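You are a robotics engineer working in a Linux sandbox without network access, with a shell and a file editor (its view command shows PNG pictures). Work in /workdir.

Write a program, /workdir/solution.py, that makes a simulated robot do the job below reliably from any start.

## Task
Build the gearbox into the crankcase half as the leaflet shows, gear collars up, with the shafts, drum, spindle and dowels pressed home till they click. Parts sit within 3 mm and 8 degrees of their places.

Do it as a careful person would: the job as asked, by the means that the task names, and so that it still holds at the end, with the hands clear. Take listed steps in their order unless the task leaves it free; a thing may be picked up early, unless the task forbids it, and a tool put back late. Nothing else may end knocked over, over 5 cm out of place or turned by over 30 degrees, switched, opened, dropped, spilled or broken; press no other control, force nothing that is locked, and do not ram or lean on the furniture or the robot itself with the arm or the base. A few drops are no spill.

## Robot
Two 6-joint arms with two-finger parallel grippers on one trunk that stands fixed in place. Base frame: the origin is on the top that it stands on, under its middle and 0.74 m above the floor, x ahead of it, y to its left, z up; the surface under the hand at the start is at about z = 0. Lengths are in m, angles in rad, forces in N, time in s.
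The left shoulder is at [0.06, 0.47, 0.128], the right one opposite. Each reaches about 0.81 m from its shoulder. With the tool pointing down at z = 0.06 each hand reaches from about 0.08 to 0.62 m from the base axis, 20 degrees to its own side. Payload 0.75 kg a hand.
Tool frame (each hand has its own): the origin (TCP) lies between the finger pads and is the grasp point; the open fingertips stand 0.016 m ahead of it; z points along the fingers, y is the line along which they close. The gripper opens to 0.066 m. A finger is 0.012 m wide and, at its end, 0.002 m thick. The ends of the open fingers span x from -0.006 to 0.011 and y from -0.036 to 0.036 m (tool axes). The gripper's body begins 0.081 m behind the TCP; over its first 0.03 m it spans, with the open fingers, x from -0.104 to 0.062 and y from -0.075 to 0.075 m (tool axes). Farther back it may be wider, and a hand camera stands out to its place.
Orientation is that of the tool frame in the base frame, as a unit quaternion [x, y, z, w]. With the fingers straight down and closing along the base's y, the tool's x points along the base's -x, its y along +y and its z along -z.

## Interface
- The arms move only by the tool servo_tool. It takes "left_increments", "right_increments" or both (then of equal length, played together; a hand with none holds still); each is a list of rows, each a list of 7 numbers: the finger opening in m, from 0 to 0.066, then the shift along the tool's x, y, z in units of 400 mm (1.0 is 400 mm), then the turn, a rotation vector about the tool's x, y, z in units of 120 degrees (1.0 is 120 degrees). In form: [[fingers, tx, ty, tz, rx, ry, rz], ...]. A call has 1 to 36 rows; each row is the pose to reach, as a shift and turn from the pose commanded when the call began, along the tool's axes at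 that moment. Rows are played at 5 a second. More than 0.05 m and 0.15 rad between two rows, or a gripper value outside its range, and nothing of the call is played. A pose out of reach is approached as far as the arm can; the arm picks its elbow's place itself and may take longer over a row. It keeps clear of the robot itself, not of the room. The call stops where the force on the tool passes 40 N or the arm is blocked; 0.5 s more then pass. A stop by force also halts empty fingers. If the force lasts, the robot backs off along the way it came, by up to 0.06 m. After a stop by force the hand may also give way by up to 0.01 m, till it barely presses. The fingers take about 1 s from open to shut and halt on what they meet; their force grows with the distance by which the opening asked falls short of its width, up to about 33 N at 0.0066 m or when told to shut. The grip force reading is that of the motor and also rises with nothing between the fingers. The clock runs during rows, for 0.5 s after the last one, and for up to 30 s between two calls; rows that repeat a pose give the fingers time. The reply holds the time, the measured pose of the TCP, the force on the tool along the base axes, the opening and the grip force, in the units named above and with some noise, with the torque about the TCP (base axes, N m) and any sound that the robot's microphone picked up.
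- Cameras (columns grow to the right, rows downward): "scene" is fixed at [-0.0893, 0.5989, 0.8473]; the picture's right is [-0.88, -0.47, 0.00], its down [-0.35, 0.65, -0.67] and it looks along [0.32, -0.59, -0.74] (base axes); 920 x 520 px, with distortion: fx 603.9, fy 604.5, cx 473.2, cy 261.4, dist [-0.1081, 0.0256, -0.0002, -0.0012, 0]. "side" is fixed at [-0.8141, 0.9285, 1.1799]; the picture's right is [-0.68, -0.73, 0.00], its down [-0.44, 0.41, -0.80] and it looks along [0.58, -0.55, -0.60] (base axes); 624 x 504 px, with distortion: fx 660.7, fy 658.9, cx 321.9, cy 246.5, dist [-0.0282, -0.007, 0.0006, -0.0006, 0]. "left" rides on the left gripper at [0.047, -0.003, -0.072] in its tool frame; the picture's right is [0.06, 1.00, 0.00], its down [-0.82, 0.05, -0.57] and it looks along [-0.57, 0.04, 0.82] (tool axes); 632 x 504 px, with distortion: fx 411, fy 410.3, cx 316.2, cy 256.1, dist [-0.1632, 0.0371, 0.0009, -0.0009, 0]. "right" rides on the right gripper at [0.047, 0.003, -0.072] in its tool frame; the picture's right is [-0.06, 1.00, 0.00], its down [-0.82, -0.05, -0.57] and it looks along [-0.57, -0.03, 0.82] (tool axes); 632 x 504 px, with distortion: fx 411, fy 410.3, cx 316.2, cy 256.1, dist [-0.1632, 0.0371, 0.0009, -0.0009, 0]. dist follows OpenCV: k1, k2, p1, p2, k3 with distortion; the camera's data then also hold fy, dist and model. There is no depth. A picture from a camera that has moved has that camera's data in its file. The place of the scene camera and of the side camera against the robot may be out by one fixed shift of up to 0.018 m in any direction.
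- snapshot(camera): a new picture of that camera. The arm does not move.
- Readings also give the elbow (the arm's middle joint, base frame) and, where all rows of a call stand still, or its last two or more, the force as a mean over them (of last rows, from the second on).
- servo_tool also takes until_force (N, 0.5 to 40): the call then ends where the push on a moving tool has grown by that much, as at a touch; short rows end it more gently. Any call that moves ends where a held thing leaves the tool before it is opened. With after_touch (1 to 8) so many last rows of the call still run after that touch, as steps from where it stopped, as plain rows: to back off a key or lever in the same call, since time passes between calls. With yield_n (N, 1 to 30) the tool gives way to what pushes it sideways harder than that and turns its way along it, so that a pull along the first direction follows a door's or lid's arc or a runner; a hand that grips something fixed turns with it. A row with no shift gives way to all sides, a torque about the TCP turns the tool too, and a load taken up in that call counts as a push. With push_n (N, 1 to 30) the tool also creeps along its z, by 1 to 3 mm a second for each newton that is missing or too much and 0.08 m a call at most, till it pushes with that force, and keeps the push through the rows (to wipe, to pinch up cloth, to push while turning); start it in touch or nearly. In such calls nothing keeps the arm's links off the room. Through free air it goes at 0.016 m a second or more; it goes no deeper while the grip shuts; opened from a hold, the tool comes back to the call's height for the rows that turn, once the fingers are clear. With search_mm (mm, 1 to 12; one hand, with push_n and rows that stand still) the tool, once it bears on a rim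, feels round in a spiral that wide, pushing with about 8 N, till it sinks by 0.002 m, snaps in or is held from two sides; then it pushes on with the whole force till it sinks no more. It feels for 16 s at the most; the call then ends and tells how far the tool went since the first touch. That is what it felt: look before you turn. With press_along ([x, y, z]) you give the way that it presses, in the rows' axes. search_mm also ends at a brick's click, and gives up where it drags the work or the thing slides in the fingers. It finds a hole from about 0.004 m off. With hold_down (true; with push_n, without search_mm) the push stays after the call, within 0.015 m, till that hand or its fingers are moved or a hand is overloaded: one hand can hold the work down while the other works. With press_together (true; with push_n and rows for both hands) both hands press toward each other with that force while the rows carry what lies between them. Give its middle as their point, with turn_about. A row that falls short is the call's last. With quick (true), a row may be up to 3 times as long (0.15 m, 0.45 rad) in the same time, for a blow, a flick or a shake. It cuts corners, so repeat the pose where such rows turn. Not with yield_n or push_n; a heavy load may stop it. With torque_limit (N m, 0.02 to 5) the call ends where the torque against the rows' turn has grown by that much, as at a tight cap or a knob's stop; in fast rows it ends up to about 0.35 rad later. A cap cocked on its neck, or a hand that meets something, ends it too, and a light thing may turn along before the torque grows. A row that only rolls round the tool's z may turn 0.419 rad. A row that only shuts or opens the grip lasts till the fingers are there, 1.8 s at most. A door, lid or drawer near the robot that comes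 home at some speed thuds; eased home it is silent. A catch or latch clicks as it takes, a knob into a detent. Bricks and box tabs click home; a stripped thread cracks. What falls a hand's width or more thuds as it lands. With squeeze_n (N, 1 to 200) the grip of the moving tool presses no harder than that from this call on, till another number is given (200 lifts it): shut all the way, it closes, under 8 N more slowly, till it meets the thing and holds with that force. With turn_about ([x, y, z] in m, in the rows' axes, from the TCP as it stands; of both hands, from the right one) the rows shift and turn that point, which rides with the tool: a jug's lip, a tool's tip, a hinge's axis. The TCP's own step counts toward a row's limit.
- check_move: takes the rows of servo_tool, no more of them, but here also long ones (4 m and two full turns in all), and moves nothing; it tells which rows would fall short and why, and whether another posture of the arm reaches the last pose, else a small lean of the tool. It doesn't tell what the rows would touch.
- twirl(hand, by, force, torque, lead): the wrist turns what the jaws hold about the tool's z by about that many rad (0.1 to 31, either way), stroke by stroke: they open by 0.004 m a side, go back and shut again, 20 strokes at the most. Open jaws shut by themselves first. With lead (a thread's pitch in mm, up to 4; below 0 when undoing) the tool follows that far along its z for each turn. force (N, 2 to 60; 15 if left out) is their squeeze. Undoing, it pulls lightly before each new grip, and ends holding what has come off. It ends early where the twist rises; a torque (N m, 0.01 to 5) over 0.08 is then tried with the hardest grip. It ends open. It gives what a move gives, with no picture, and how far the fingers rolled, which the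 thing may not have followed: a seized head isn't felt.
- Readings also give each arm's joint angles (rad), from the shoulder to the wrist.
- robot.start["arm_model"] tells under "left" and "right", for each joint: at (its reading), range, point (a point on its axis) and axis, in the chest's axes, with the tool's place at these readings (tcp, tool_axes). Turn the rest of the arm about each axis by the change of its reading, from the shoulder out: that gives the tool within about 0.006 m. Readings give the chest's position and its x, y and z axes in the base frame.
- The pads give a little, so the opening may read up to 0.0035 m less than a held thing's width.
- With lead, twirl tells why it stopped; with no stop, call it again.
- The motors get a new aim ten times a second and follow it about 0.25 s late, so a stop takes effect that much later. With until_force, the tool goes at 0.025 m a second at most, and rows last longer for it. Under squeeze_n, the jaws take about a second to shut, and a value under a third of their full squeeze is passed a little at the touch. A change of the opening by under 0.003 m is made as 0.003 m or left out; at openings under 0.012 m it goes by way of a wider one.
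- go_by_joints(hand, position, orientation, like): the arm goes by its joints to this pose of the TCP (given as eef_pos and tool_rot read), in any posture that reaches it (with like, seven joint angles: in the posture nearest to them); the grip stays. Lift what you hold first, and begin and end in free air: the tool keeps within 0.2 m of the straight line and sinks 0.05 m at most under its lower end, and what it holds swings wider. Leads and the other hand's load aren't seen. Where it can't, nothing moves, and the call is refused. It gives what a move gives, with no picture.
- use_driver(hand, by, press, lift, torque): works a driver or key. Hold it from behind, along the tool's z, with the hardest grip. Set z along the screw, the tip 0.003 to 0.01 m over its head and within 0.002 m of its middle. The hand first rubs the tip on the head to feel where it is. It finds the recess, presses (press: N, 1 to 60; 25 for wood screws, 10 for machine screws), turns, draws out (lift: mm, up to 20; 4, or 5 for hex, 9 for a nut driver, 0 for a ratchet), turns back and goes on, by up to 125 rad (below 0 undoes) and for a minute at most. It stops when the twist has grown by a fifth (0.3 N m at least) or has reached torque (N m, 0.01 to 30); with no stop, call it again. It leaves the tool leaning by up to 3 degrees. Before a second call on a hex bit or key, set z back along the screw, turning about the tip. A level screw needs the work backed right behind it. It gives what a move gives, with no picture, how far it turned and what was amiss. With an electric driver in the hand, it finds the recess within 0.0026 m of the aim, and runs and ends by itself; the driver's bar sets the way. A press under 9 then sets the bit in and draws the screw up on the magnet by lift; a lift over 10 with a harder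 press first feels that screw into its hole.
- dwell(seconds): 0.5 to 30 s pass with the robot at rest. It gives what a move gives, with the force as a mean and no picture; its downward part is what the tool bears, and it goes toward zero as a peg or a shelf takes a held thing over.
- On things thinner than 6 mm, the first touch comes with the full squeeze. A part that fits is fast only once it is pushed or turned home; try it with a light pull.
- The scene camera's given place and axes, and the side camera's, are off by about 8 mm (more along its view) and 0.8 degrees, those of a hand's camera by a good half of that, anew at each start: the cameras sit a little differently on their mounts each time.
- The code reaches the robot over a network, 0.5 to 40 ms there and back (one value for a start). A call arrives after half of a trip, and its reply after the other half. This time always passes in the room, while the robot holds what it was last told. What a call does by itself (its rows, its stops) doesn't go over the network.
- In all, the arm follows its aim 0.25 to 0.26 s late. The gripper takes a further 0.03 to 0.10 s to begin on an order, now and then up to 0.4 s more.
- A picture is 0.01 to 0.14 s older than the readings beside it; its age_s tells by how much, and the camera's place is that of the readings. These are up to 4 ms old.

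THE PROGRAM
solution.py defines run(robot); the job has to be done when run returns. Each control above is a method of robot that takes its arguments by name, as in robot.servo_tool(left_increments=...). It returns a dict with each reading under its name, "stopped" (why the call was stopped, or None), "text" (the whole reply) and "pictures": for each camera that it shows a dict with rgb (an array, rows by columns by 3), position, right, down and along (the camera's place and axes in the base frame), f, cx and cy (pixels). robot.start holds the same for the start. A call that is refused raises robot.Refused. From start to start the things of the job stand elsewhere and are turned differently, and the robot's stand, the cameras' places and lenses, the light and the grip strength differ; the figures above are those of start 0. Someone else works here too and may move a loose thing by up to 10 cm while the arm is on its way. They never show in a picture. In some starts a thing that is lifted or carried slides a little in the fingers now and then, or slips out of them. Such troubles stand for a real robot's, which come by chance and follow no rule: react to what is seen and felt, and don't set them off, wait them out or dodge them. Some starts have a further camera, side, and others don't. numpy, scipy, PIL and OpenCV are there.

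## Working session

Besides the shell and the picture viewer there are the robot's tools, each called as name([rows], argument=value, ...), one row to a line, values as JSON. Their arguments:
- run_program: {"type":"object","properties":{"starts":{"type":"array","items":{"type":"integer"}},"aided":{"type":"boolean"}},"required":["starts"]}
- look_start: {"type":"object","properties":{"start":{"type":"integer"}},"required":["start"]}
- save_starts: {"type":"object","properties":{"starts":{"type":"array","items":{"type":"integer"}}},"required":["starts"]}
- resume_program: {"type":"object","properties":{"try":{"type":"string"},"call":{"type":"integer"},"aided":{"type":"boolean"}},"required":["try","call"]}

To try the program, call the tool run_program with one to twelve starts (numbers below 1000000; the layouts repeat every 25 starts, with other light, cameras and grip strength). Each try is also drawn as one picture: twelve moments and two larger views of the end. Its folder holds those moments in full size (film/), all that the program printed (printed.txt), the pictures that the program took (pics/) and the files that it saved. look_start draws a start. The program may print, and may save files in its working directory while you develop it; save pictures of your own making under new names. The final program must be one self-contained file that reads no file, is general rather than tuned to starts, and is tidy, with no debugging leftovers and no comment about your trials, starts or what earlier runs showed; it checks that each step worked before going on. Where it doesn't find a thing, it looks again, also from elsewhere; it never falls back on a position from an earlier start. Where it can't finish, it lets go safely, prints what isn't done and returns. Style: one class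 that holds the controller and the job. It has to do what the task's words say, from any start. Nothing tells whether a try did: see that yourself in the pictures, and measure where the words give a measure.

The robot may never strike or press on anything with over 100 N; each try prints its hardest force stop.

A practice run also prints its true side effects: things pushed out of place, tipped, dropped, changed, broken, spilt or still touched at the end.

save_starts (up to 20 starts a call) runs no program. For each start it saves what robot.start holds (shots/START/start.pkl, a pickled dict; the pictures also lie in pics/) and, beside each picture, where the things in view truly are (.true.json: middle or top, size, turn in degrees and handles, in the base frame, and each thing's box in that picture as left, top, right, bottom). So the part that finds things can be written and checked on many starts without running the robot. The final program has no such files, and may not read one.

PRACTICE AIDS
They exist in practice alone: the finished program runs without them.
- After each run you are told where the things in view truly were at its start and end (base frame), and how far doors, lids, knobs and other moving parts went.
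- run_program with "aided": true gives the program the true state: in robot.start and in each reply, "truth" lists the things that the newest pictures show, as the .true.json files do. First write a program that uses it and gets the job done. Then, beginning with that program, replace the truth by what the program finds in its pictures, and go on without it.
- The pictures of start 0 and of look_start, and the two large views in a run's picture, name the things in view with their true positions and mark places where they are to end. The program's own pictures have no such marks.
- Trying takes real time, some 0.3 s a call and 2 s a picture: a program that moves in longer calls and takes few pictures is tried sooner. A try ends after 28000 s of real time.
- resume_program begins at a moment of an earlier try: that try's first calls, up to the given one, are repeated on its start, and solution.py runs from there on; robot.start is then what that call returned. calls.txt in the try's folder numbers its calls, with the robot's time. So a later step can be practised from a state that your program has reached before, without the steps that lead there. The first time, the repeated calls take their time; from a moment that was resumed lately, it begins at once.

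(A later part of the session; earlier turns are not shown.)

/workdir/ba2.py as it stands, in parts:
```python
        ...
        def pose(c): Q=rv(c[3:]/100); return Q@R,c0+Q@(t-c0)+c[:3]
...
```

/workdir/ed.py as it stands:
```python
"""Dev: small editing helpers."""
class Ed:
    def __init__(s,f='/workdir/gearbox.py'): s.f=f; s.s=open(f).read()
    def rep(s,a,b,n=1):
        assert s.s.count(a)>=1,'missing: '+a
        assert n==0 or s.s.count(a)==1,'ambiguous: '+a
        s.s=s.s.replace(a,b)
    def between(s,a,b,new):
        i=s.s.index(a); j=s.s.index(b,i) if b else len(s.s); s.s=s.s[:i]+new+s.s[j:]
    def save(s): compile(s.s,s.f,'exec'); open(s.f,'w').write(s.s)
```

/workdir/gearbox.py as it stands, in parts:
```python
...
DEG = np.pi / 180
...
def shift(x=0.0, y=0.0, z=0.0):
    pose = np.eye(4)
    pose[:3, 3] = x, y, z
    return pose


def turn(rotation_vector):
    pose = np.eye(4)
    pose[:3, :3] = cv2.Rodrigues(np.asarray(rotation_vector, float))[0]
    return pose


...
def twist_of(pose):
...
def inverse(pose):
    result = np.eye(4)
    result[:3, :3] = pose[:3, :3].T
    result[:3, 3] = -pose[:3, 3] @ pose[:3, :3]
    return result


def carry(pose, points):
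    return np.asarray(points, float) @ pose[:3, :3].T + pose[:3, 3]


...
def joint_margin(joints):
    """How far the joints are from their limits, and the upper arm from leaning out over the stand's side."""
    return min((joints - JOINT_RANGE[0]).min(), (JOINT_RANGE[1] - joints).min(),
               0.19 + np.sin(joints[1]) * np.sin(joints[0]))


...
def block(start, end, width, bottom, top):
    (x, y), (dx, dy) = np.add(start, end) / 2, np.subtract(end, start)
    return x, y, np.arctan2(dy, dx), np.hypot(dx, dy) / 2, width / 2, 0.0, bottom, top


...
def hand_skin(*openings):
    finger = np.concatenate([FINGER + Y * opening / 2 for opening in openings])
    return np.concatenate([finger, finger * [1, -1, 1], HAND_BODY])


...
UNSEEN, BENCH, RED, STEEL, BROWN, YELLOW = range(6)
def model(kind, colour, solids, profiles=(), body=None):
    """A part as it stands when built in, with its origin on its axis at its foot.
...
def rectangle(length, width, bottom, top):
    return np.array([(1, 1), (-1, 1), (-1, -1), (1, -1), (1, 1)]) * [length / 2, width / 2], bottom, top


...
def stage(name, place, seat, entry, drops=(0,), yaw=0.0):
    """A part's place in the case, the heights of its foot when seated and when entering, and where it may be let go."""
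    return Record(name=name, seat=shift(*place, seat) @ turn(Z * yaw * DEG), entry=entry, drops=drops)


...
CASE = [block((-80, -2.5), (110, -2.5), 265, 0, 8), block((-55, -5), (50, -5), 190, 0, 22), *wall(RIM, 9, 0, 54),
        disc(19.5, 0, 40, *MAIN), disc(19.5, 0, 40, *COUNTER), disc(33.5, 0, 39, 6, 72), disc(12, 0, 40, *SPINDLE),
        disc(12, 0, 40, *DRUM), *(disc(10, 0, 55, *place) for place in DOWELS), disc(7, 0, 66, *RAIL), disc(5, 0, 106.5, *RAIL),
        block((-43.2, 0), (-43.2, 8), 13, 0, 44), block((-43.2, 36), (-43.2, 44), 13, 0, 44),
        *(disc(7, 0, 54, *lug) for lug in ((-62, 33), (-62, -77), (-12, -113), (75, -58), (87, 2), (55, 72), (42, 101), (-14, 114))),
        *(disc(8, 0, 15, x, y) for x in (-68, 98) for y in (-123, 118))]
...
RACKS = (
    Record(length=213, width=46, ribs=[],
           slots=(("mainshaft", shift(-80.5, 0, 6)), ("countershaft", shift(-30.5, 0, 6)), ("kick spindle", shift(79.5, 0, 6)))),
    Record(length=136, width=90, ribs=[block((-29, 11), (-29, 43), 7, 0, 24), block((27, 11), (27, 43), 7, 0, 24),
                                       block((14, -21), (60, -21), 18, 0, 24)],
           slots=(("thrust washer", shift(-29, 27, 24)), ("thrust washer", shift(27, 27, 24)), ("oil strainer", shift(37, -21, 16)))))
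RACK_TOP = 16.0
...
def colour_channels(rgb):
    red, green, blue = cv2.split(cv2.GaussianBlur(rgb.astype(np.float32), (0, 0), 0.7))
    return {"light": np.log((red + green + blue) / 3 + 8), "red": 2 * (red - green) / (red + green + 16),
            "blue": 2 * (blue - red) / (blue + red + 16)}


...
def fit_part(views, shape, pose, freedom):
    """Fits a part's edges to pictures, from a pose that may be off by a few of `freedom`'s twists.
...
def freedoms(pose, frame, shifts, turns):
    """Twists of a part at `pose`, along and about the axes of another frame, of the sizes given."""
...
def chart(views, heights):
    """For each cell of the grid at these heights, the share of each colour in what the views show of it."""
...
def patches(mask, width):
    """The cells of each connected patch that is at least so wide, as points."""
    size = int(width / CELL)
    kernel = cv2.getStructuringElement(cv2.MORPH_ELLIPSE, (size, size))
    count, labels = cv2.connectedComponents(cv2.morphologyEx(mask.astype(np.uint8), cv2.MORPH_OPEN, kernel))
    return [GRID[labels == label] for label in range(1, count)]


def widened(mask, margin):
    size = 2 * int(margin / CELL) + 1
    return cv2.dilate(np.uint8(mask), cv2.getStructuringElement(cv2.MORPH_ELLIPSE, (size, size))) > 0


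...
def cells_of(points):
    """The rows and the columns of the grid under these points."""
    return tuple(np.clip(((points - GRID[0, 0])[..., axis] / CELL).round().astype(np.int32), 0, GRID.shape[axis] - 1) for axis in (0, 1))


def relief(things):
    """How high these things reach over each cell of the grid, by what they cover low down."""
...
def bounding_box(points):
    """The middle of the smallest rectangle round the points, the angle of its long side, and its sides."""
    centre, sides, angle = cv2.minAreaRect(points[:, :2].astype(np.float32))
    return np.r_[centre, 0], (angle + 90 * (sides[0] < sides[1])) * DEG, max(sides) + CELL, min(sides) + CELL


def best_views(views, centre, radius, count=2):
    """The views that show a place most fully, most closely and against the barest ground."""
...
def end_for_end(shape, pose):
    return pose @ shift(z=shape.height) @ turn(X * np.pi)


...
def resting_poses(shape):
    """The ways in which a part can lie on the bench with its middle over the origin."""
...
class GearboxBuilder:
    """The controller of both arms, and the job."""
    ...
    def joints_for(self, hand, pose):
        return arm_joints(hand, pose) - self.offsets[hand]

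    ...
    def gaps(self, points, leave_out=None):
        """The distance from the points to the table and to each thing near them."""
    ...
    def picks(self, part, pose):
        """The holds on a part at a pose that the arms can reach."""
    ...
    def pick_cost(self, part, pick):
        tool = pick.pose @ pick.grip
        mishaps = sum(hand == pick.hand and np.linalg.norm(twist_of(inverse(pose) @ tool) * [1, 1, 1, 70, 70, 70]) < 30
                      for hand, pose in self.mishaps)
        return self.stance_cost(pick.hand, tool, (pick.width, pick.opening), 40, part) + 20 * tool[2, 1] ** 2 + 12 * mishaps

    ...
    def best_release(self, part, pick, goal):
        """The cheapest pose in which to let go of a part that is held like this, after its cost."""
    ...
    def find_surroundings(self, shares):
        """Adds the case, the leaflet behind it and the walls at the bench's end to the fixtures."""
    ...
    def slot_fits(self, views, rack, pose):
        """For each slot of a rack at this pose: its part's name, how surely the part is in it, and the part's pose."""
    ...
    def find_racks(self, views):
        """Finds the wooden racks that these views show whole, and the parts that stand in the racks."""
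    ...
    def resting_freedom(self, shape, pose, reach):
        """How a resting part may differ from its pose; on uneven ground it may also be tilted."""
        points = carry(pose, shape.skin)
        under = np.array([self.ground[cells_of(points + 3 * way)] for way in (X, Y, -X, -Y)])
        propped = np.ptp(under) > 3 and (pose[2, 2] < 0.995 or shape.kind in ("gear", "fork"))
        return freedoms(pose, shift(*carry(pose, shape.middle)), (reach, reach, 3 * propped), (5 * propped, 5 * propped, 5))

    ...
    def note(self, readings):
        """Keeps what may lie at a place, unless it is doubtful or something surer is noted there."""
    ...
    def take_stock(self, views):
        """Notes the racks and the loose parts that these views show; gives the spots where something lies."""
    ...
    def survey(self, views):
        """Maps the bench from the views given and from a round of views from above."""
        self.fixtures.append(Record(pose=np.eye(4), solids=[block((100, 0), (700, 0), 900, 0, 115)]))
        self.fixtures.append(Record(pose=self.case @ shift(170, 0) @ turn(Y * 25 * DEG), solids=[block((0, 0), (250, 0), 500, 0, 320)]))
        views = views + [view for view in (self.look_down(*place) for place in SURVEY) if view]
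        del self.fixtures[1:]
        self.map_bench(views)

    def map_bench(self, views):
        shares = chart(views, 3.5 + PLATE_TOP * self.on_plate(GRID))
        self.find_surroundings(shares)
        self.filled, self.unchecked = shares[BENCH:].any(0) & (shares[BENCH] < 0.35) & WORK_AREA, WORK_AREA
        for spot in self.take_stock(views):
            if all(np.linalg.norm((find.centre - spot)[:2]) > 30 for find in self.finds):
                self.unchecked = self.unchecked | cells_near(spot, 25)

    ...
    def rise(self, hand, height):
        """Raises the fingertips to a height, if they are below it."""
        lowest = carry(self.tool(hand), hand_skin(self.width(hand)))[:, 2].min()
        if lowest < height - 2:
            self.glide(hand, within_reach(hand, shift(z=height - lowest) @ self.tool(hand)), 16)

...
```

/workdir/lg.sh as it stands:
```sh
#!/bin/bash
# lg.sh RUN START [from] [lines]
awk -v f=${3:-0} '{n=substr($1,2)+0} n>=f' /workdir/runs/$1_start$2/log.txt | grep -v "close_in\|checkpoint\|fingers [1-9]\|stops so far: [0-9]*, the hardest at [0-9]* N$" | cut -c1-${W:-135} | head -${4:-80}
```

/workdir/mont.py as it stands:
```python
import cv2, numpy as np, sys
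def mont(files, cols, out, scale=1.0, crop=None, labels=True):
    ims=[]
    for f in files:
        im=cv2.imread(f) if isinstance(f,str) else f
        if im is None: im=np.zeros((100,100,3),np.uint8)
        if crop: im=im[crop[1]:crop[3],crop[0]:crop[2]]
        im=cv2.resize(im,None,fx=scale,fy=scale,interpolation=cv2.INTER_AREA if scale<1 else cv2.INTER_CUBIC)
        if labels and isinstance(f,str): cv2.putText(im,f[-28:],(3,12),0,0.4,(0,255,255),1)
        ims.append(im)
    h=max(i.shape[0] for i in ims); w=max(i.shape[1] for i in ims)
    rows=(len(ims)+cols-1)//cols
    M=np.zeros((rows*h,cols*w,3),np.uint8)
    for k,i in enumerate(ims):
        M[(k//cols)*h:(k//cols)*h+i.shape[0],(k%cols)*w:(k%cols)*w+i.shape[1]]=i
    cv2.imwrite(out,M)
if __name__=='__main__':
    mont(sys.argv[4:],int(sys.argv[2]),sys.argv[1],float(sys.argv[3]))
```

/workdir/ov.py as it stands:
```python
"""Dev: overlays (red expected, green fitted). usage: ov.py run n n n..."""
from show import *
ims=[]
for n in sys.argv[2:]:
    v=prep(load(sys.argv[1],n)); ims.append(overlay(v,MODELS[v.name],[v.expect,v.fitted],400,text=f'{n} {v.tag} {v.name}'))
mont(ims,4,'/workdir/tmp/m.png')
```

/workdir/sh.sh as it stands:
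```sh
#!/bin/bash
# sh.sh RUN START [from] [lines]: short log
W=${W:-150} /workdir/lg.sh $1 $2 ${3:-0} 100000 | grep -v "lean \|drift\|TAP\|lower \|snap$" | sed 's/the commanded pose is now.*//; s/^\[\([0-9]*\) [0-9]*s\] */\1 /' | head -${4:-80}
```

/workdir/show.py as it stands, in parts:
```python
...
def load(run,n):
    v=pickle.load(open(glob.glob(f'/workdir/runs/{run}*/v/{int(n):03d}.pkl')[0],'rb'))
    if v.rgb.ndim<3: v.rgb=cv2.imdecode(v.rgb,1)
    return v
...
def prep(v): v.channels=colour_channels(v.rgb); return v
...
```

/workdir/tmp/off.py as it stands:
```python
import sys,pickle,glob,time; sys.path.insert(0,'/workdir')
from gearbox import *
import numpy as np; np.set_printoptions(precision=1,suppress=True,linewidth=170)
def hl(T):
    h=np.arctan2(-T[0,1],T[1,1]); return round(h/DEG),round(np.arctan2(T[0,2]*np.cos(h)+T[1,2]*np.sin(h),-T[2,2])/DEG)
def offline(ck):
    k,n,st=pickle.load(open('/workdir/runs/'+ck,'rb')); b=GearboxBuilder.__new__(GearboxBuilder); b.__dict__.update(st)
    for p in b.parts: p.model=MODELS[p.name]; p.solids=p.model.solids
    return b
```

View /workdir/tmp/m.png

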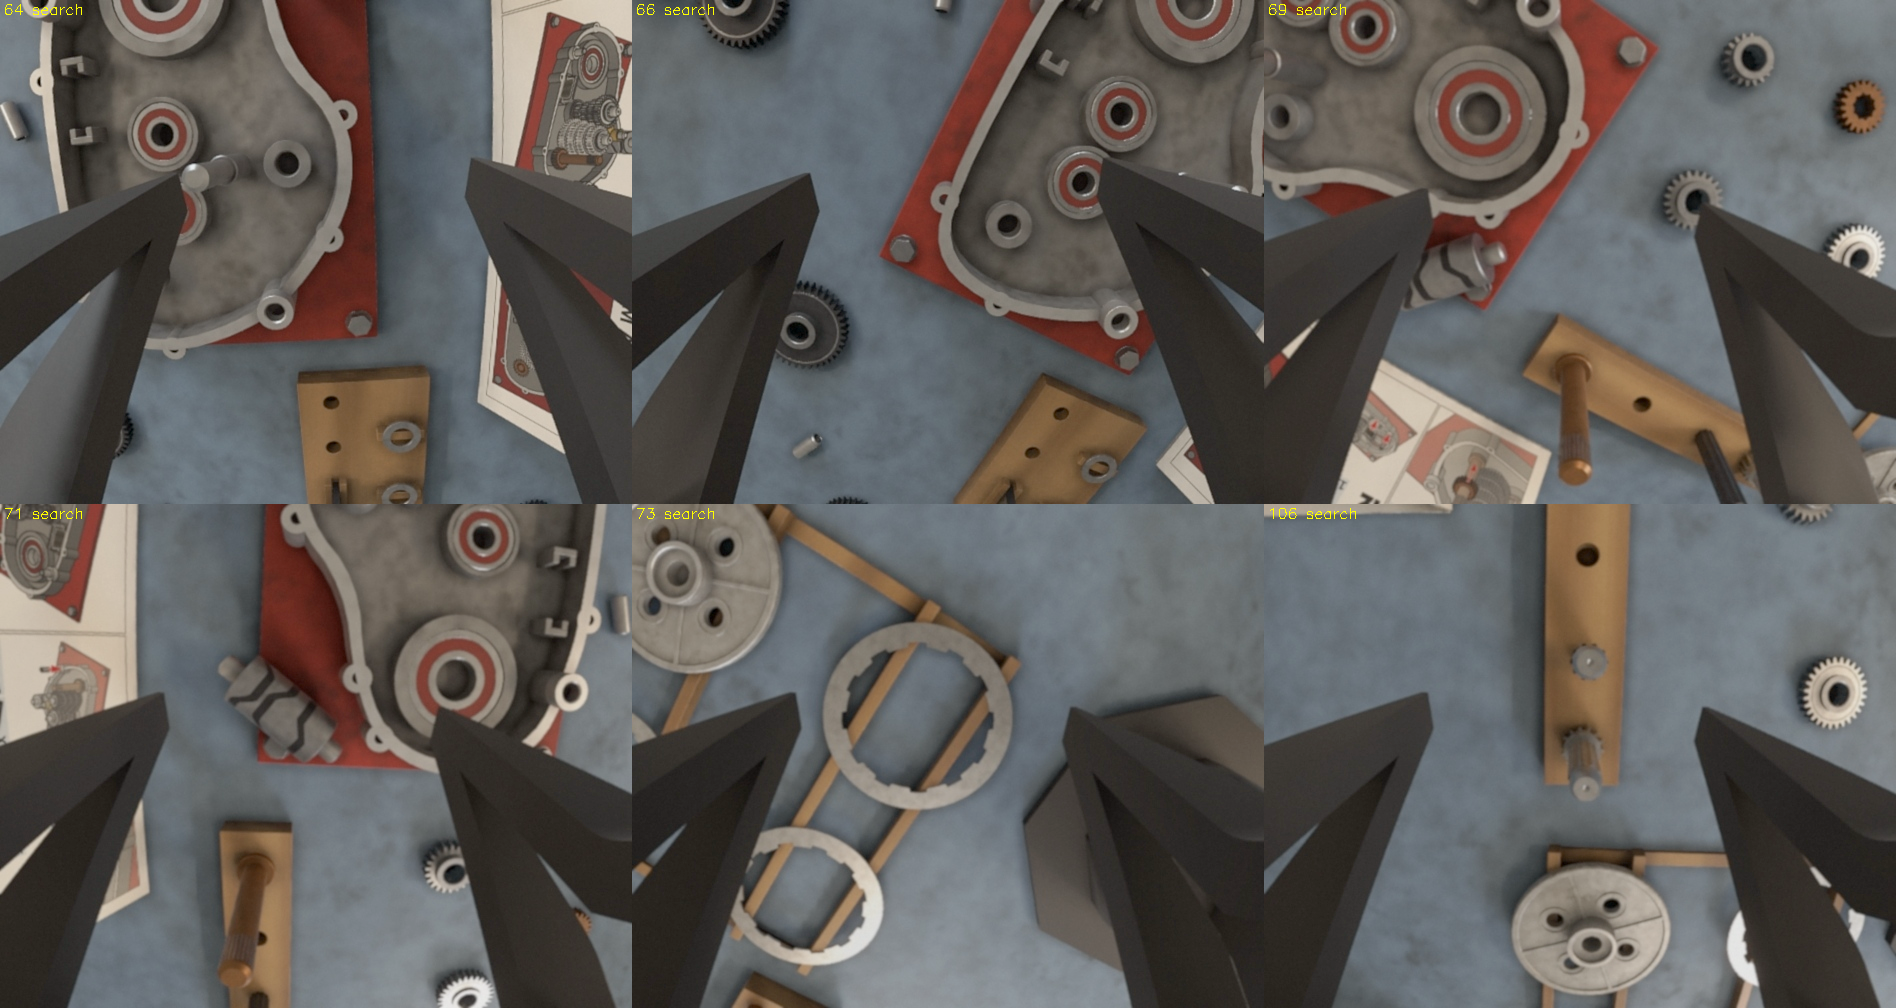

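```bash
cd /workdir && cat harness.py | head -60; cat >> tmp/off.py <<'EOF'
def surveyed(run):
    views,case,offsets,mount=pickle.load(open(f'/workdir/runs/{run}/survey.pkl','rb'))
    for v in views: v.channels=colour_channels(v.rgb)
    class R: start={'left_width':0.066,'right_width':0.066}
    b=GearboxBuilder(R); b.case,b.offsets,b.mount=case,offsets,mount; b.map_bench(views); return b,views
EOF
cat > tmp/t1.py <<'EOF'
from tmp.off import *
from show import load,prep
b2,_=surveyed('041_start106')
def rep():
    print({i:(r.pose[:2,3],round(np.arctan2(r.pose[1,0],r.pose[0,0])/DEG)) for i,r in b2.racks.items()})
    print([(p.name[:14],None if p.pose is None else p.pose[:3,3].round().tolist()) for p in b2.parts if p.model.kind!='gear'])
rep()
for n in (64,66,69,71):
    v=prep(load('041_start106',n)); b2.take_stock([v]); print(n); rep()
EOF
python -m tmp.t1
```

```text
"""Dev only: logging proxy, checkpoints."""
import pickle, time, os, re, traceback, numpy as np
np.set_printoptions(precision=1, suppress=True, linewidth=170)
class Proxy:
    def __init__(s, robot, n0=0):
        s._r=robot; s.start=robot.start; s.Refused=robot.Refused; s.n=n0; s.f=open('log.txt','w'); s.t0=time.time(); s.truth=robot.start.get('truth'); s.spent={}
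    def log(s,*a):
        print('[%d %.0fs]'%(s.n,time.time()-s.t0),*a,file=s.f,flush=True)
    def __getattr__(s,name):
        fn=getattr(s._r,name)
        def call(**kw):
            t=time.time(); r=fn(**kw); s.n+=1; s.spent[name]=s.spent.get(name,0)+time.time()-t
            if r.get('truth') is not None: s.truth=r['truth']
            if name!='snapshot':
                extra=[l for l in r['text'].split('\n') if not re.match(r'(t:|left_|right_|chest |left joints allow|right joints allow)',l) and l.strip()]
                if extra or r.get('stopped'): s.log('   <%s>'%name,r.get('stopped'),'|',' / '.join(extra)[:300])
            return r
        return call
def state(b): return {k:v for k,v in b.__dict__.items() if k not in('robot','reading')}
{1: (array([ 426.3, -227.1]), -90), 0: (array([429.4, 282.1]), -89)}
[('countershaft', [428.0, 312.0, 6.0]), ('mainshaft', [427.0, 362.0, 6.0]), ('shift fork', [66.0, 77.0, 0.0]), ('shift fork', [163.0, 61.0, -0.0]), ('thrust washer', [451.0, -199.0, 24.0]), ('thrust washer', [450.0, -255.0, 24.0]), ('kick spindle', [430.0, 201.0, 6.0]), ('shift drum', [387.0, 126.0, 27.0]), ('oil strainer', [403.0, -263.0, 16.0]), ('case dowel', [251.0, -308.0, 5.0]), ('case dowel', [217.0, 14.0, 5.0])]
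64
{1: (array([ 425.6, -218.5]), -90), 0: (array([429.4, 282.1]), -89)}
[('countershaft', None), ('mainshaft', None), ('shift fork', [66.0, 77.0, 0.0]), ('shift fork', [163.0, 61.0, -0.0]), ('thrust washer', None), ('thrust washer', None), ('kick spindle', None), ('shift drum', [387.0, 126.0, 27.0]), ('oil strainer', None), ('case dowel', [251.0, -308.0, 5.0]), ('case dowel', [217.0, 14.0, 5.0])]
66
{1: (array([ 426.2, -222.1]), -90), 0: (array([429.4, 282.1]), -89)}
[('countershaft', None), ('mainshaft', None), ('shift fork', [66.0, 77.0, 0.0]), ('shift fork', [163.0, 61.0, -0.0]), ('thrust washer', None), ('thrust washer', None), ('kick spindle', None), ('shift drum', [387.0, 126.0, 27.0]), ('oil strainer', None), ('case dowel', [251.0, -308.0, 5.0]), ('case dowel', [217.0, 14.0, 5.0])]
69
{1: (array([ 426.2, -222.1]), -90), 0: (array([429.4, 282.1]), -89)}
[('countershaft', [432.0, 310.0, 6.0]), ('mainshaft', None), ('shift fork', [66.0, 77.0, 0.0]), ('shift fork', [163.0, 61.0, -0.0]), ('thrust washer', None), ('thrust washer', None), ('kick spindle', [433.0, 199.0, 6.0]), ('shift drum', [387.0, 126.0, 27.0]), ('oil strainer', None), ('case dowel', [251.0, -308.0, 5.0]), ('case dowel', [217.0, 14.0, 5.0])]
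71
{1: (array([ 426.2, -222.1]), -90), 0: (array([429.4, 282.1]), -89)}
[('countershaft', [432.0, 310.0, 6.0]), ('mainshaft', None), ('shift fork', [66.0, 77.0, 0.0]), ('shift fork', [163.0, 61.0, -0.0]), ('thrust washer', None), ('thrust washer', [238.0, 79.0, 2.0]), ('kick spindle', [433.0, 201.0, 6.0]), ('shift drum', [389.0, 124.0, 24.0]), ('oil strainer', None), ('case dowel', [251.0, -308.0, 5.0]), ('case dowel', [217.0, 14.0, 5.0])]
```

```bash
cd /workdir && W=170 ./sh.sh 041 106 332 110
```

```text
332 rest moved [0. 0. 0.] rot [0. 0. 0.] tilt 93.2 found 0.16  MISSING
334 FORGET kick spindle
336 look_down 240.0 144.0 250 left missing ['kick spindle']
338 look_down 336.0 150.0 250 left missing ['kick spindle']
341 look_down 206.0 48.0 250 left missing ['kick spindle']
343 look_down 56.0 330.0 250 left missing ['kick spindle']
346 look_down 78.0 -212.0 250 right missing ['kick spindle']
348 look_down 340.0 -128.0 250 right missing ['kick spindle']
350 look_down 160.0 -280.0 250 right missing ['kick spindle']
353 look_down 638.0 -240.0 250 right missing ['kick spindle']
355 look_down 304.0 -438.0 250 right missing ['kick spindle']
357 look_down 650.0 -390.0 250 right missing ['kick spindle']
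361 look_down 158.0 408.0 250 left missing ['kick spindle']
361 STAGE 13 kick spindle FAILED
361 plan shift drum [420.7  99.1  23.9] axis [ 0.8 -0.6  0. ] cost 9.5 left (52, 1) to [ 90.3 153.2  15. ] 12s
363 rest moved [ 0.3  1.5 -0.3] rot [-1.  -0.1 -0.5] tilt 90.3 found 0.54  
365 rest moved [ 0.3  0.1 -0.9] rot [ 0.8 -0.1 -0. ] tilt 89.6 found 0.57  
374 fingers 0 -> 55.4 tool moved [ 0.1 -0.3 -0.1]
376 held moved [-0.3  0.2 -0. ] rot [0.  0.4 0.6] tilt 91.3 found 0.71  w 55.4
377 FORCED DROP from 120
378 <servo_tool> None | heard: thud
379 fingers 0 -> 0.0 tool moved [ 0.2  0.3 -0.5]
379 SLIPPED shift drum width 0.0 at [425.8 109.5 162.8]
379 FORGET shift drum
381 look_down 416.0 102.0 250 left missing ['kick spindle', 'shift drum']
381 plan shift drum [479.2 182.2  14.9] axis [-0.1 -1.   0. ] cost 11.6 left (173, -9) to [110.9 218.9  15. ] 12s
384 rest moved [-2.7  0.1 -0.9] rot [ 0.1  0.  -0.5] tilt 90.0 found 0.68  
386 rest moved [ 0.6 -0.2 -0. ] rot [-0.  -0.   0.1] tilt 90.0 found 0.68  
395 fingers 0 -> 55.4 tool moved [-0.4  0.8 -0.4]
397 held moved [ 2.4 -0.7 -0.7] rot [-0.4  1.7  0.6] tilt 90.6 found 0.75  w 55.4
399 held moved [0.1 0.  0.2] rot [0.  0.2 0. ] tilt 89.1 found 0.81  w 55.4
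408 plan shift drum [120. 180.  15.] axis [ 0.2 -1.   0. ] cost 9.3 left (103, 31) to [389.9 -17.2  28.5] 5s
411 rest moved [-2.3  2.8 -0.3] rot [-0.4  0.2 -0.7] tilt 90.0 found 0.62  
413 rest moved [ 0.3 -0.5  0.3] rot [-0.1  0.  -0.1] tilt 90.0 found 0.66  
420 fingers 0 -> 29.2 tool moved [ 0.7  0.3 -0. ]
422 held moved [-0.5  0.9  0.1] rot [0.  0.4 0.2] tilt 90.3 found 0.70  w 29.2
424 held moved [0.2 0.1 0.8] rot [0.1 0.3 0.2] tilt 0.4 found 0.59  w 29.2
426 held moved [-0.3 -0.2 -0.2] rot [-0.1  0.2 -0.1] tilt 0.3 found 0.58  w 29.2
440 STAGE 14 shift drum done
440 plan oil strainer [ 402.7 -263.8   33. ] axis [0. 0. 1.] cost 6.9 right (0, -10) to [283.9  24.9  27. ] 0s
443 rest moved [ 1.1 -0.7  0.3] rot [ 0.   0.  -0.2] tilt 0.0 found 0.50  
445 rest moved [-0.  -0.1  0.3] rot [-0.   0.   0.1] tilt 0.0 found 0.47  
449 fingers 0 -> 34.7 tool moved [ 0.4 -0.2 -0.4]
451 held moved [-0.4 -0.4 -0.8] rot [-0.   0.3  0.4] tilt 0.7 found 0.91  w 34.7
452 FORCED DROP from 120
453 <servo_tool> None | heard: thud
454 fingers 0 -> 0.0 tool moved [ 0.2 -0.3  1.2]
454 SLIPPED oil strainer width 0.0 at [ 405.9 -265.3  176.7]
454 FORGET oil strainer
454 plan oil strainer [422.8 448.7   2.5] axis [ 0.  1. -0.] cost inf 2s
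454 FORGET oil strainer
457 look_down 422.0 448.0 250 left missing ['kick spindle', 'oil strainer']
459 look_down 518.0 450.0 250 left missing ['kick spindle', 'oil strainer']
461 look_down 334.0 498.0 250 left missing ['kick spindle', 'oil strainer']
463 look_down 330.0 152.0 250 left missing ['kick spindle', 'oil strainer']
465 look_down 696.0 516.0 250 left missing ['medium mainshaft gear', 'thrust washer', 'kick spindle', 'oil strainer']
468 look_down 412.0 -188.0 250 right missing ['medium mainshaft gear', 'thrust washer', 'kick spindle', 'oil strainer']
470 look_down 334.0 -286.0 250 right missing ['medium mainshaft gear', 'kick spindle', 'oil strainer']
470 plan oil strainer [ 402.2 -267.6   33. ] axis [0. 0. 1.] cost 6.9 right (-1, -10) to [283.9  24.9  27. ] 0s
472 rest moved [-0.3  3.3 -0.6] rot [-0.1 -0.   0.4] tilt 0.0 found 0.36  
474 rest moved [-2.5 -0.7  0.2] rot [ 0.1 -0.  -0.5] tilt 0.0 found 0.33  
478 fingers 0 -> 0.0 tool moved [-0.2 -0.1 -1.3]
480 FORGET oil strainer
482 look_down 400.0 -266.0 250 right missing ['medium mainshaft gear', 'kick spindle', 'oil strainer']
482 plan oil strainer [ 345.5 -275.9    2.5] axis [ 1.   0.3 -0. ] cost inf 4s
482 FORGET oil strainer
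484 look_down 346.0 -276.0 250 right missing ['medium mainshaft gear', 'kick spindle', 'oil strainer']
484 plan oil strainer [ 345.8 -275.8    2.5] axis [ 1.   0.3 -0. ] cost inf 4s
484 FORGET oil strainer
486 look_down 346.0 -276.0 250 right missing ['medium mainshaft gear', 'kick spindle', 'oil strainer']
488 look_down 434.0 -206.0 250 right missing ['medium mainshaft gear', 'kick spindle', 'oil strainer']
490 look_down 252.0 -248.0 250 right missing ['medium mainshaft gear', 'kick spindle', 'oil strainer']
492 look_down 304.0 -362.0 250 right missing ['medium mainshaft gear', 'kick spindle', 'oil strainer']
495 look_down 662.0 -502.0 250 right missing ['medium mainshaft gear', 'kick spindle', 'oil strainer']
497 look_down 336.0 -520.0 250 right missing ['medium mainshaft gear', 'kick spindle', 'oil strainer']
499 look_down 24.0 -330.0 250 right missing ['medium mainshaft gear', 'kick spindle', 'oil strainer']
501 look_down 364.0 0.0 250 right missing ['medium mainshaft gear', 'kick spindle', 'oil strainer']
503 look_down 462.0 -10.0 250 right missing ['medium mainshaft gear', 'kick spindle', 'oil strainer']
505 look_down 544.0 -208.0 250 right missing ['medium mainshaft gear', 'kick spindle', 'oil strainer']
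507 look_down 726.0 -210.0 250 right missing ['medium mainshaft gear', 'kick spindle', 'oil strainer']
511 look_down 498.0 138.0 250 left missing ['medium mainshaft gear', 'kick spindle', 'oil strainer']
511 STAGE 16 oil strainer FAILED
```

```bash
cd /workdir && W=170 ./sh.sh 041 106 290 26;  python ov.py 041_start106 332 472 474; cp tmp/m.png tmp/m1.png; python show.py 041_start106 336 338 341 482 484 470
```

```text
296 fingers 0 -> 13.8 tool moved [ 0.3 -0.2  0.1]
298 held moved [-1.3 -0.1 -0. ] rot [-0.1  0.4  0.1] tilt 1.4 found 0.67  w 13.8
299 FORCED DROP from 50
301 fingers 0 -> 13.8 tool moved [-0.2 -0.2  0.4]
301 SLIPPED kick spindle width 13.799999999999999 at [432.1 204.8 124.8]
302 <servo_tool> None | left hand out of reach, approached as far as the arm can: row 8 (row 8: the arm would meet the robot's body; short by 0.004 m and 0.0 ra
311 <servo_tool> None | left hand out of reach, approached as far as the arm can: row 3 (row 3: the arm would meet the robot's body; short by 0.004 m and 0.0 ra
312 <servo_tool> None | left hand out of reach, approached as far as the arm can: row 1 (row 1: the arm would meet the robot's body; short by 0.008 m and 0.0 ra
314 <servo_tool> None | left hand out of reach, approached as far as the arm can: row 1 (row 1: the arm would meet the robot's body; short by 0.011 m and 0.017 
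315 <servo_tool> None | left hand out of reach, approached as far as the arm can: row 3 (row 3: the arm would meet the robot's body; short by 0.01 m and 0.0 rad
315 FORGET kick spindle
317 look_down 244.0 134.0 250 left missing ['kick spindle']
317 plan kick spindle [251.7 148.5  10.2] axis [-0.8 -0.6 -0.1] cost 13.8 left (-145, -15) to [303.1 -74.9  28.5] 1s
320 rest moved [ 3.2 -1.6  1.5] rot [-0.2 -0.   0.6] tilt 93.1 found 0.60  
322 rest moved [-1.8 -1.  11.6] rot [-0.1  7.9 -0.2] tilt 101.1 found 0.80  
324 FORGET kick spindle
326 look_down 254.0 146.0 250 left missing ['kick spindle']
328 look_down 296.0 230.0 250 left missing ['kick spindle']
330 look_down 318.0 68.0 250 left missing ['kick spindle']
330 plan kick spindle [240.  144.9  10.1] axis [ 0.7  0.7 -0.1] cost 5.4 left (-136, 45) to [303.1 -74.9  28.5] 1s
332 rest moved [0. 0. 0.] rot [0. 0. 0.] tilt 93.2 found 0.16  MISSING
334 FORGET kick spindle
336 look_down 240.0 144.0 250 left missing ['kick spindle']
338 look_down 336.0 150.0 250 left missing ['kick spindle']
341 look_down 206.0 48.0 250 left missing ['kick spindle']
343 look_down 56.0 330.0 250 left missing ['kick spindle']
```

View /workdir/tmp/m.png

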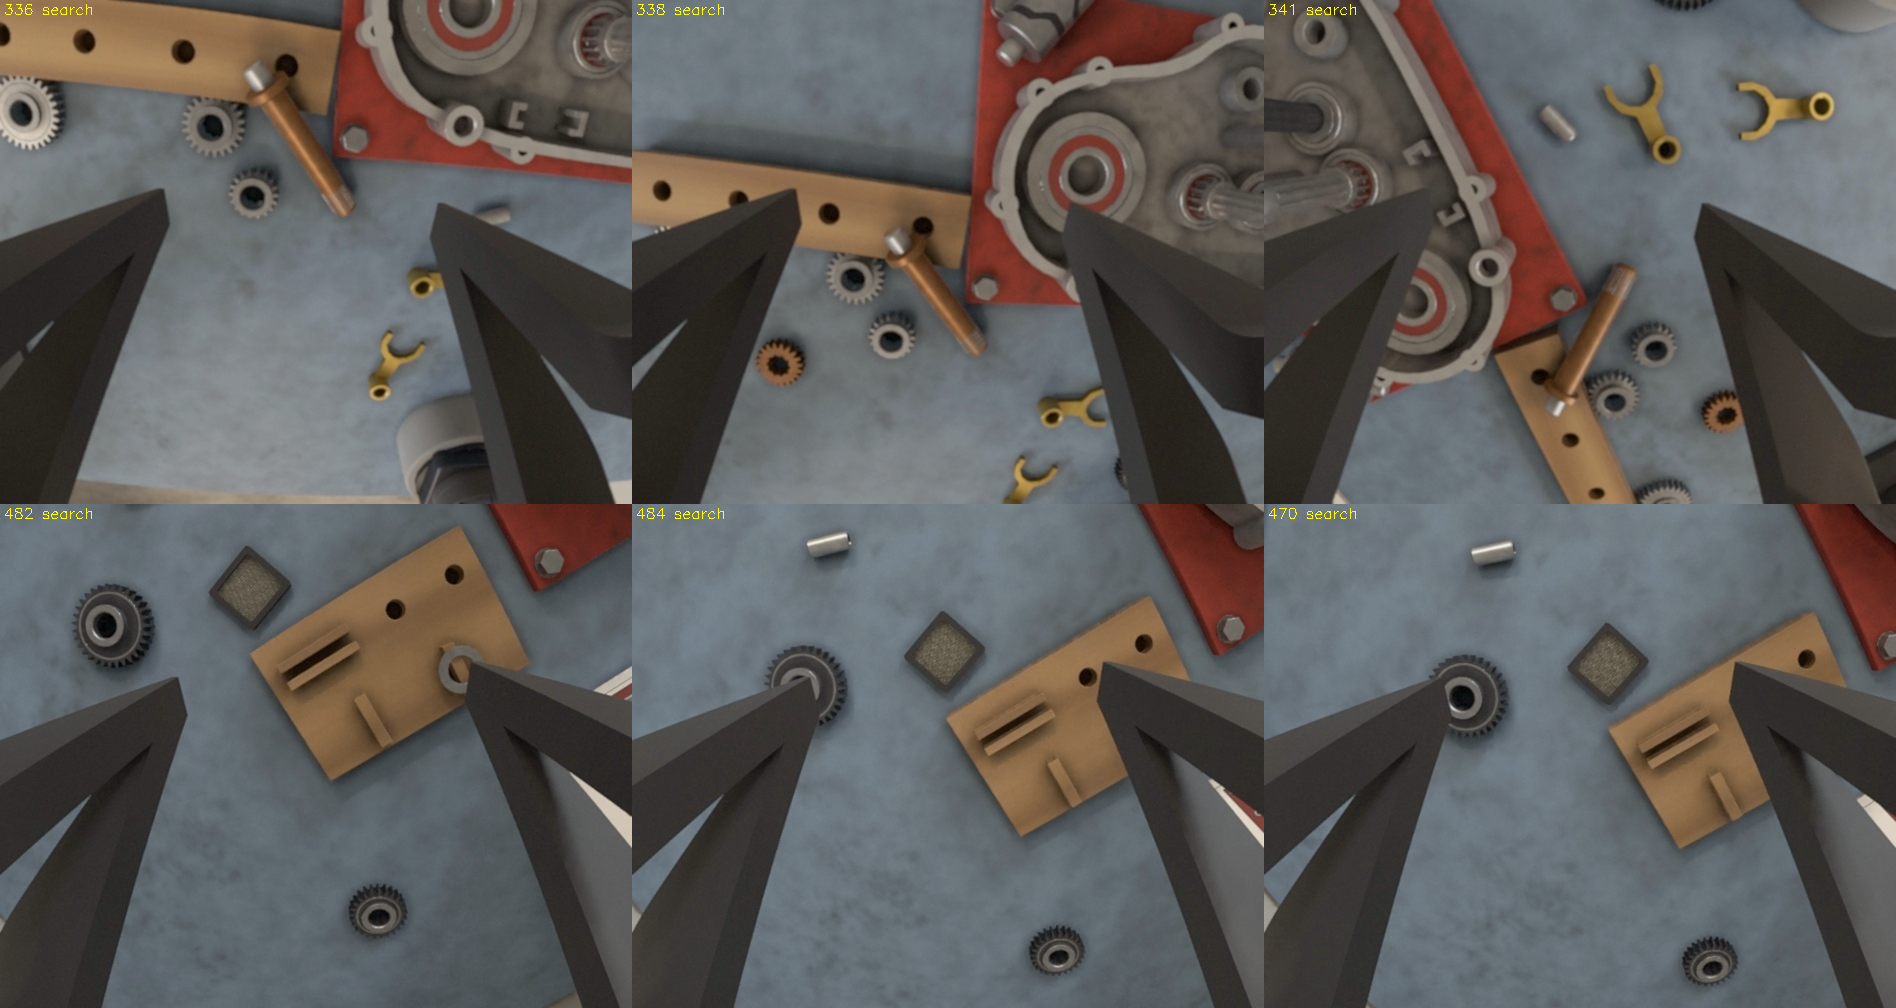

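```bash
cd /workdir && cat > tmp/e1.py <<'EOF'
from ed import Ed
e=Ed()
e.between('    def find_racks(self, views):','    def resting_freedom(','''    def find_racks(self, views):
        """Finds the wooden racks that these views show whole; what was noted on a rack that has moved is given up."""
        shares = chart(views, RACK_TOP - 1)
        wood = cv2.morphologyEx(np.uint8((shares[BROWN] > 0.3) & (shares[BENCH] < 0.35)), cv2.MORPH_CLOSE, np.ones((7, 7)))
        cut_off = widened(~shares[BENCH:].any(0), 6)
        for patch, (index, rack) in product(patches(wood, 22), enumerate(RACKS)):
            centre, angle, length, width = bounding_box(patch)
            if abs(length - rack.length) < 14 and abs(width - rack.width) < 12 and cut_off[cells_of(patch)].sum() < 12:
                board = [block((-rack.length / 2, 0), (rack.length / 2, 0), rack.width, 0, RACK_TOP)]
                shape = model("rack", BROWN, board, [rectangle(rack.length, rack.width, 0, RACK_TOP)])
                pose, before = shift(*centre) @ turn(Z * angle), self.racks.get(index)
                pose, _ = fit_part(best_views(views, centre, length / 2, 3), shape, pose, freedoms(pose, pose, (2, 2, 0), (0, 0, 1.5)))
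                pose = max(pose, pose @ turn(Z * np.pi), key=lambda way: way[:3, 0] @ before.pose[:3, 0] if before
                           else sum(score for _, score, _ in self.slot_fits(views, rack, way)))
                if before and np.linalg.norm(twist_of(inverse(pose) @ before.pose) * [1, 1, 1, 80, 80, 80]) > 10:
                    self.finds = [find for find in self.finds if not relief([before])[cells_of(find.centre)]]
                self.racks[index] = Record(pose=pose, solids=board + rack.ribs)
        self.ground = relief([Record(pose=self.case, solids=CASE[:1]), *self.racks.values()])

''')
e.rep('''        """Notes the racks and the loose parts that these views show; gives the spots where something lies."""
        self.find_racks(views)
''','''        """Notes the parts that these views show in the racks or lying loose; gives the spots where something lies."""
        for index, rack in self.racks.items():
            for name, score, pose in self.slot_fits(views, RACKS[index], rack.pose):
                self.note({name: (score, pose)})
''')
e.rep('''        self.find_surroundings(shares)
''','''        self.find_surroundings(shares)
        self.find_racks(views)
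''')
e.rep('''        for distance, self.least_score in ((250, 0.85), (290, 0.78), (220, 0.7)):
''','''        views = []
        for distance, self.least_score in ((250, 0.85), (290, 0.78), (220, 0.7)):
''')
e.rep('''                if view:
                    self.take_stock([view])
''','''                if view:
                    views = views[-3:] + [view]
                    self.find_racks(views)
                    self.take_stock([view])
''')
e.rep('self.width(self.held.hand) < max(self.held.width - 5.5, 1.5):','self.width(self.held.hand) < 1.5:')
e.between('        if self.width(hand) > 1.5:\n            self.held, part.width = part, 0.0','        self.rise(hand, 145)\n        if np.linalg.norm((part.pose - seat)','')
e.rep('"""Frees the hand from which a part has slipped, and sees where to look for the part."""','"""Sees where a part that has slipped from the fingers is, or where to look for it."""')
e.save()
EOF
python -m tmp.e1; cat > tmp/t2.py <<'EOF'
from tmp.off import *
b=offline('041_start106/ck16.pkl')
p=b.parts[16]
for c,ang in (((345.8,-275.8),17),((250,-200),17),((250,-200),107),((250,200),50)):
    pose=shift(*c)@turn(Z*ang*DEG)@resting_poses(p.model)[0]
    print(pose[:3,2])
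    p.pose=pose
    for q in (pose,end_for_end(p.model,pose)):
        pk=b.picks(p,q)
        goal=Record(pose=b.case@p.stage.seat,drops=p.stage.drops,spins=2,entry=p.stage.entry,above=112,known={})
        res=[(b.pick_cost(p,k),b.best_release(p,k,goal)[0],k.hand,hl(k.pose@k.grip)) for k in pk]
        print(len(pk),'pickable',sum(r[0]<np.inf for r in res),'releasable',sum(r[1]<np.inf for r in res),sorted([(round(r[0]+r[1],1),round(r[0],1),r[2],r[3]) for r in res if r[0]+r[1]<np.inf])[:3])
        print('  pick',[(r[2][0],r[3][1]) for r in res if r[0]<np.inf]); print('  rel',[(r[2][0],r[3][1],round(r[1])) for r in res if r[1]<np.inf])
EOF
python -m tmp.t2
```

```text
[1.  0.3 0. ]
54 pickable 32 releasable 0 []
  pick [('r', -25), ('r', -20), ('r', -15), ('r', -10), ('r', -5), ('r', 0), ('r', 5), ('r', 10), ('r', 15), ('r', 20), ('r', 25), ('r', 30), ('r', 35), ('r', 40), ('r', 45), ('r', 50), ('r', -40), ('r', -35), ('r', -30), ('r', -25), ('r', -20), ('r', -15), ('r', -10), ('r', -5), ('r', 0), ('r', 5), ('r', 10), ('r', 15), ('r', 20), ('r', 25), ('r', 30), ('r', 35)]
  rel []
56 pickable 37 releasable 0 []
  pick [('r', -40), ('r', -35), ('r', -30), ('r', -25), ('r', -20), ('r', -15), ('r', -10), ('r', -5), ('r', 0), ('r', 5), ('r', 10), ('r', 15), ('r', 20), ('r', 25), ('r', 30), ('r', 35), ('r', 40), ('r', 45), ('r', -35), ('r', -30), ('r', -25), ('r', -20), ('r', -15), ('r', -10), ('r', -5), ('r', 0), ('r', 5), ('r', 10), ('r', 15), ('r', 20), ('r', 25), ('r', 30), ('r', 35), ('r', 40), ('r', 45), ('r', 50), ('r', 55)]
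  rel []
[1.  0.3 0. ]
46 pickable 30 releasable 0 []
  pick [('r', -30), ('r', -25), ('r', -20), ('r', -15), ('r', -10), ('r', -5), ('r', 0), ('r', 5), ('r', 10), ('r', 15), ('r', 20), ('r', 25), ('r', 30), ('r', 35), ('r', 40), ('r', -35), ('r', -30), ('r', -25), ('r', -20), ('r', -15), ('r', -10), ('r', -5), ('r', 0), ('r', 5), ('r', 10), ('r', 15), ('r', 20), ('r', 25), ('r', 30), ('r', 35)]
  rel []
43 pickable 0 releasable 0 []
  pick []
  rel []
[-0.3  1.   0. ]
56 pickable 0 releasable 0 []
  pick []
  rel []
58 pickable 0 releasable 0 []
  pick []
  rel []
[0.6 0.8 0. ]
44 pickable 25 releasable 0 []
  pick [('l', -10), ('l', -5), ('l', 0), ('l', 5), ('l', 10), ('l', 15), ('l', 20), ('l', 25), ('l', 30), ('l', 35), ('l', -35), ('l', -30), ('l', -25), ('l', -20), ('l', -15), ('l', -10), ('l', -5), ('l', 0), ('l', 5), ('l', 10), ('l', 15), ('l', 20), ('l', 25), ('l', 30), ('l', 35)]
  rel []
42 pickable 32 releasable 0 []
  pick [('l', -30), ('l', -25), ('l', -20), ('l', -15), ('l', -10), ('l', -5), ('l', 0), ('l', 5), ('l', 10), ('l', 15), ('l', 20), ('l', 25), ('l', 30), ('l', 35), ('l', 40), ('l', 45), ('l', 50), ('l', -40), ('l', -35), ('l', -30), ('l', -25), ('l', -20), ('l', -15), ('l', -10), ('l', -5), ('l', 0), ('l', 5), ('l', 10), ('l', 15), ('l', 20), ('l', 25), ('l', 30)]
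  rel []
```

```bash
cd /workdir && cat > tmp/t2.py <<'EOF'
from tmp.off import *
b=offline('041_start106/ck16.pkl')
p=b.parts[16]
for c,ang in (((345.8,-275.8),17),):
    pose=shift(*c)@turn(Z*ang*DEG)@resting_poses(p.model)[0]
    p.pose=pose
    for q in (pose,):
        pk=b.picks(p,q)
        for k in pk:
            if abs(hl(k.pose@k.grip)[1])<30: continue
            out=[]
            for spin in (0,np.pi):
              for drop in (0,9):
                T=shift(z=drop)@b.case@p.stage.seat@turn(Z*spin)@k.grip
                j=b.joints_for(k.hand,T); j2=b.joints_for(k.hand,shift(z=85-drop)@T)
                out.append((hl(T),round(min(joint_margin(j),joint_margin(j2)),2),round(float(b.gaps(carry(T,hand_skin(36,43)),p).min()),1)))
            print(k.hand,hl(k.pose@k.grip),'%.1f'%b.pick_cost(p,k),out)
EOF
python -m tmp.t2 | sed 's/np.float64//g'
```

```text
right (17, -65) inf [((0, 25), (0.01), -4.5), ((0, 25), (0.01), -4.3), ((180, 25), (-0.1), -6.4), ((180, 25), (-0.1), -6.4)]
right (17, -60) inf [((0, 30), (-0.02), -4.5), ((0, 30), (-0.02), -3.8), ((180, 30), (-0.1), -4.6), ((180, 30), (-0.1), -4.6)]
right (17, -55) inf [((0, 35), (-0.05), -4.4), ((0, 35), (-0.05), -2.6), ((180, 35), (-0.1), -6.4), ((180, 35), (-0.1), -6.4)]
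right (17, -50) inf [((0, 40), (-0.08), -4.5), ((0, 40), (-0.08), -1.4), ((180, 40), (-0.1), -7.1), ((180, 40), (-0.1), -7.1)]
right (17, -45) inf [((0, 45), (-0.11), -4.4), ((0, 45), (-0.11), -1.4), ((180, 45), (-0.1), -6.4), ((180, 45), (-0.1), -6.4)]
right (17, -40) inf [((0, 50), (-0.13), -3.9), ((0, 50), (-0.13), -1.2), ((180, 50), (-0.1), -5.7), ((180, 50), (-0.1), -5.7)]
right (17, -35) inf [((0, 55), (-0.15), -4.4), ((0, 55), (-0.15), -0.4), ((180, 55), (-0.1), -8.3), ((180, 55), (-0.1), -6.6)]
right (17, -30) inf [((0, 60), (-0.17), -4.0), ((0, 60), (-0.17), -0.6), ((180, 60), (-0.12), -10.4), ((180, 60), (-0.1), -10.4)]
right (17, 30) 3.1 [((0, 120), (-0.18), -92.3), ((0, 120), (-0.18), -83.3), ((180, 120), (-0.43), -92.3), ((180, 120), (-0.42), -83.3)]
right (17, 35) 4.6 [((0, 125), (-0.16), -108.7), ((0, 125), (-0.16), -99.7), ((180, 125), (-0.45), -108.7), ((180, 125), (-0.44), -99.7)]
right (17, 40) 4.7 [((0, 130), (-0.14), -124.5), ((0, 130), (-0.14), -115.5), ((180, 130), (-0.48), -124.5), ((180, 130), (-0.47), -115.5)]
right (17, 45) 6.8 [((0, 135), (-0.13), -138.5), ((0, 135), (-0.11), -129.5), ((180, 135), (-0.5), -138.5), ((180, 135), (-0.49), -129.5)]
right (17, 50) 10.6 [((0, 140), (-0.18), -151.0), ((0, 140), (-0.15), -142.0), ((180, 140), (-0.52), -151.0), ((180, 140), (-0.51), -142.0)]
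right (17, 55) inf [((0, 145), (-0.22), -162.1), ((0, 145), (-0.19), -153.1), ((180, 145), (-0.54), -162.1), ((180, 145), (-0.53), -153.1)]
right (17, 60) inf [((0, 150), (-0.27), -170.9), ((0, 150), (-0.23), -161.9), ((180, 150), (-0.56), -170.9), ((180, 150), (-0.55), -161.9)]
right (-163, -70) inf [((180, -160), (-0.3), -176.8), ((180, -160), (-0.27), -167.8), ((0, -160), (-0.58), -176.8), ((0, -160), (-0.56), -167.8)]
right (-163, -65) inf [((180, -155), (-0.28), -176.4), ((180, -155), (-0.24), -167.4), ((0, -155), (-0.57), -176.4), ((0, -155), (-0.55), -167.4)]
right (-163, -60) inf [((180, -150), (-0.25), -175.3), ((180, -150), (-0.22), -166.3), ((0, -150), (-0.56), -175.3), ((0, -150), (-0.54), -166.3)]
right (-163, -55) inf [((180, -145), (-0.22), -173.2), ((180, -145), (-0.19), -164.2), ((0, -145), (-0.54), -173.2), ((0, -145), (-0.53), -164.2)]
right (-163, -50) inf [((180, -140), (-0.18), -165.5), ((180, -140), (-0.15), -156.5), ((0, -140), (-0.53), -165.5), ((0, -140), (-0.51), -156.5)]
right (-163, -45) inf [((180, -135), (-0.14), -154.9), ((180, -135), (-0.11), -145.9), ((0, -135), (-0.51), -154.9), ((0, -135), (-0.49), -145.9)]
right (-163, -40) 6.4 [((180, -130), (-0.13), -142.8), ((180, -130), (-0.13), -133.8), ((0, -130), (-0.48), -142.8), ((0, -130), (-0.47), -133.8)]
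right (-163, -35) 4.8 [((180, -125), (-0.15), -137.1), ((180, -125), (-0.15), -128.1), ((0, -125), (-0.46), -137.1), ((0, -125), (-0.45), -128.1)]
right (-163, -30) 3.4 [((180, -120), (-0.17), -131.4), ((180, -120), (-0.17), -122.4), ((0, -120), (-0.43), -131.4), ((0, -120), (-0.42), -122.4)]
right (-163, 30) 7.3 [((180, -60), (-0.18), -7.1), ((180, -60), (-0.18), -0.9), ((0, -60), (-0.12), -13.0), ((0, -60), (-0.11), -13.0)]
right (-163, 35) 69.0 [((180, -55), (-0.16), -4.3), ((180, -55), (-0.16), -0.7), ((0, -55), (-0.1), -14.0), ((0, -55), (-0.1), -14.0)]
right (-163, 40) inf [((180, -50), (-0.14), -4.5), ((180, -50), (-0.14), -0.7), ((0, -50), (-0.1), -13.7), ((0, -50), (-0.1), -6.5)]
right (-163, 45) inf [((180, -45), (-0.11), -4.2), ((180, -45), (-0.11), -0.5), ((0, -45), (-0.1), -6.7), ((0, -45), (-0.1), -6.4)]
right (-163, 50) inf [((180, -40), (-0.09), -3.6), ((180, -40), (-0.09), -0.2), ((0, -40), (-0.1), -6.1), ((0, -40), (-0.1), -6.1)]
right (-163, 55) inf [((180, -35), (-0.06), -3.5), ((180, -35), (-0.06), -0.9), ((0, -35), (-0.1), -7.0), ((0, -35), (-0.1), -7.0)]
right (-163, 60) inf [((180, -30), (-0.03), -4.0), ((180, -30), (-0.03), -1.5), ((0, -30), (-0.1), -5.9), ((0, -30), (-0.1), -5.9)]
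right (-163, 65) inf [((180, -25), (0.0), -4.4), ((180, -25), (0.0), -2.1), ((0, -25), (-0.1), -6.1), ((0, -25), (-0.1), -6.1)]
```

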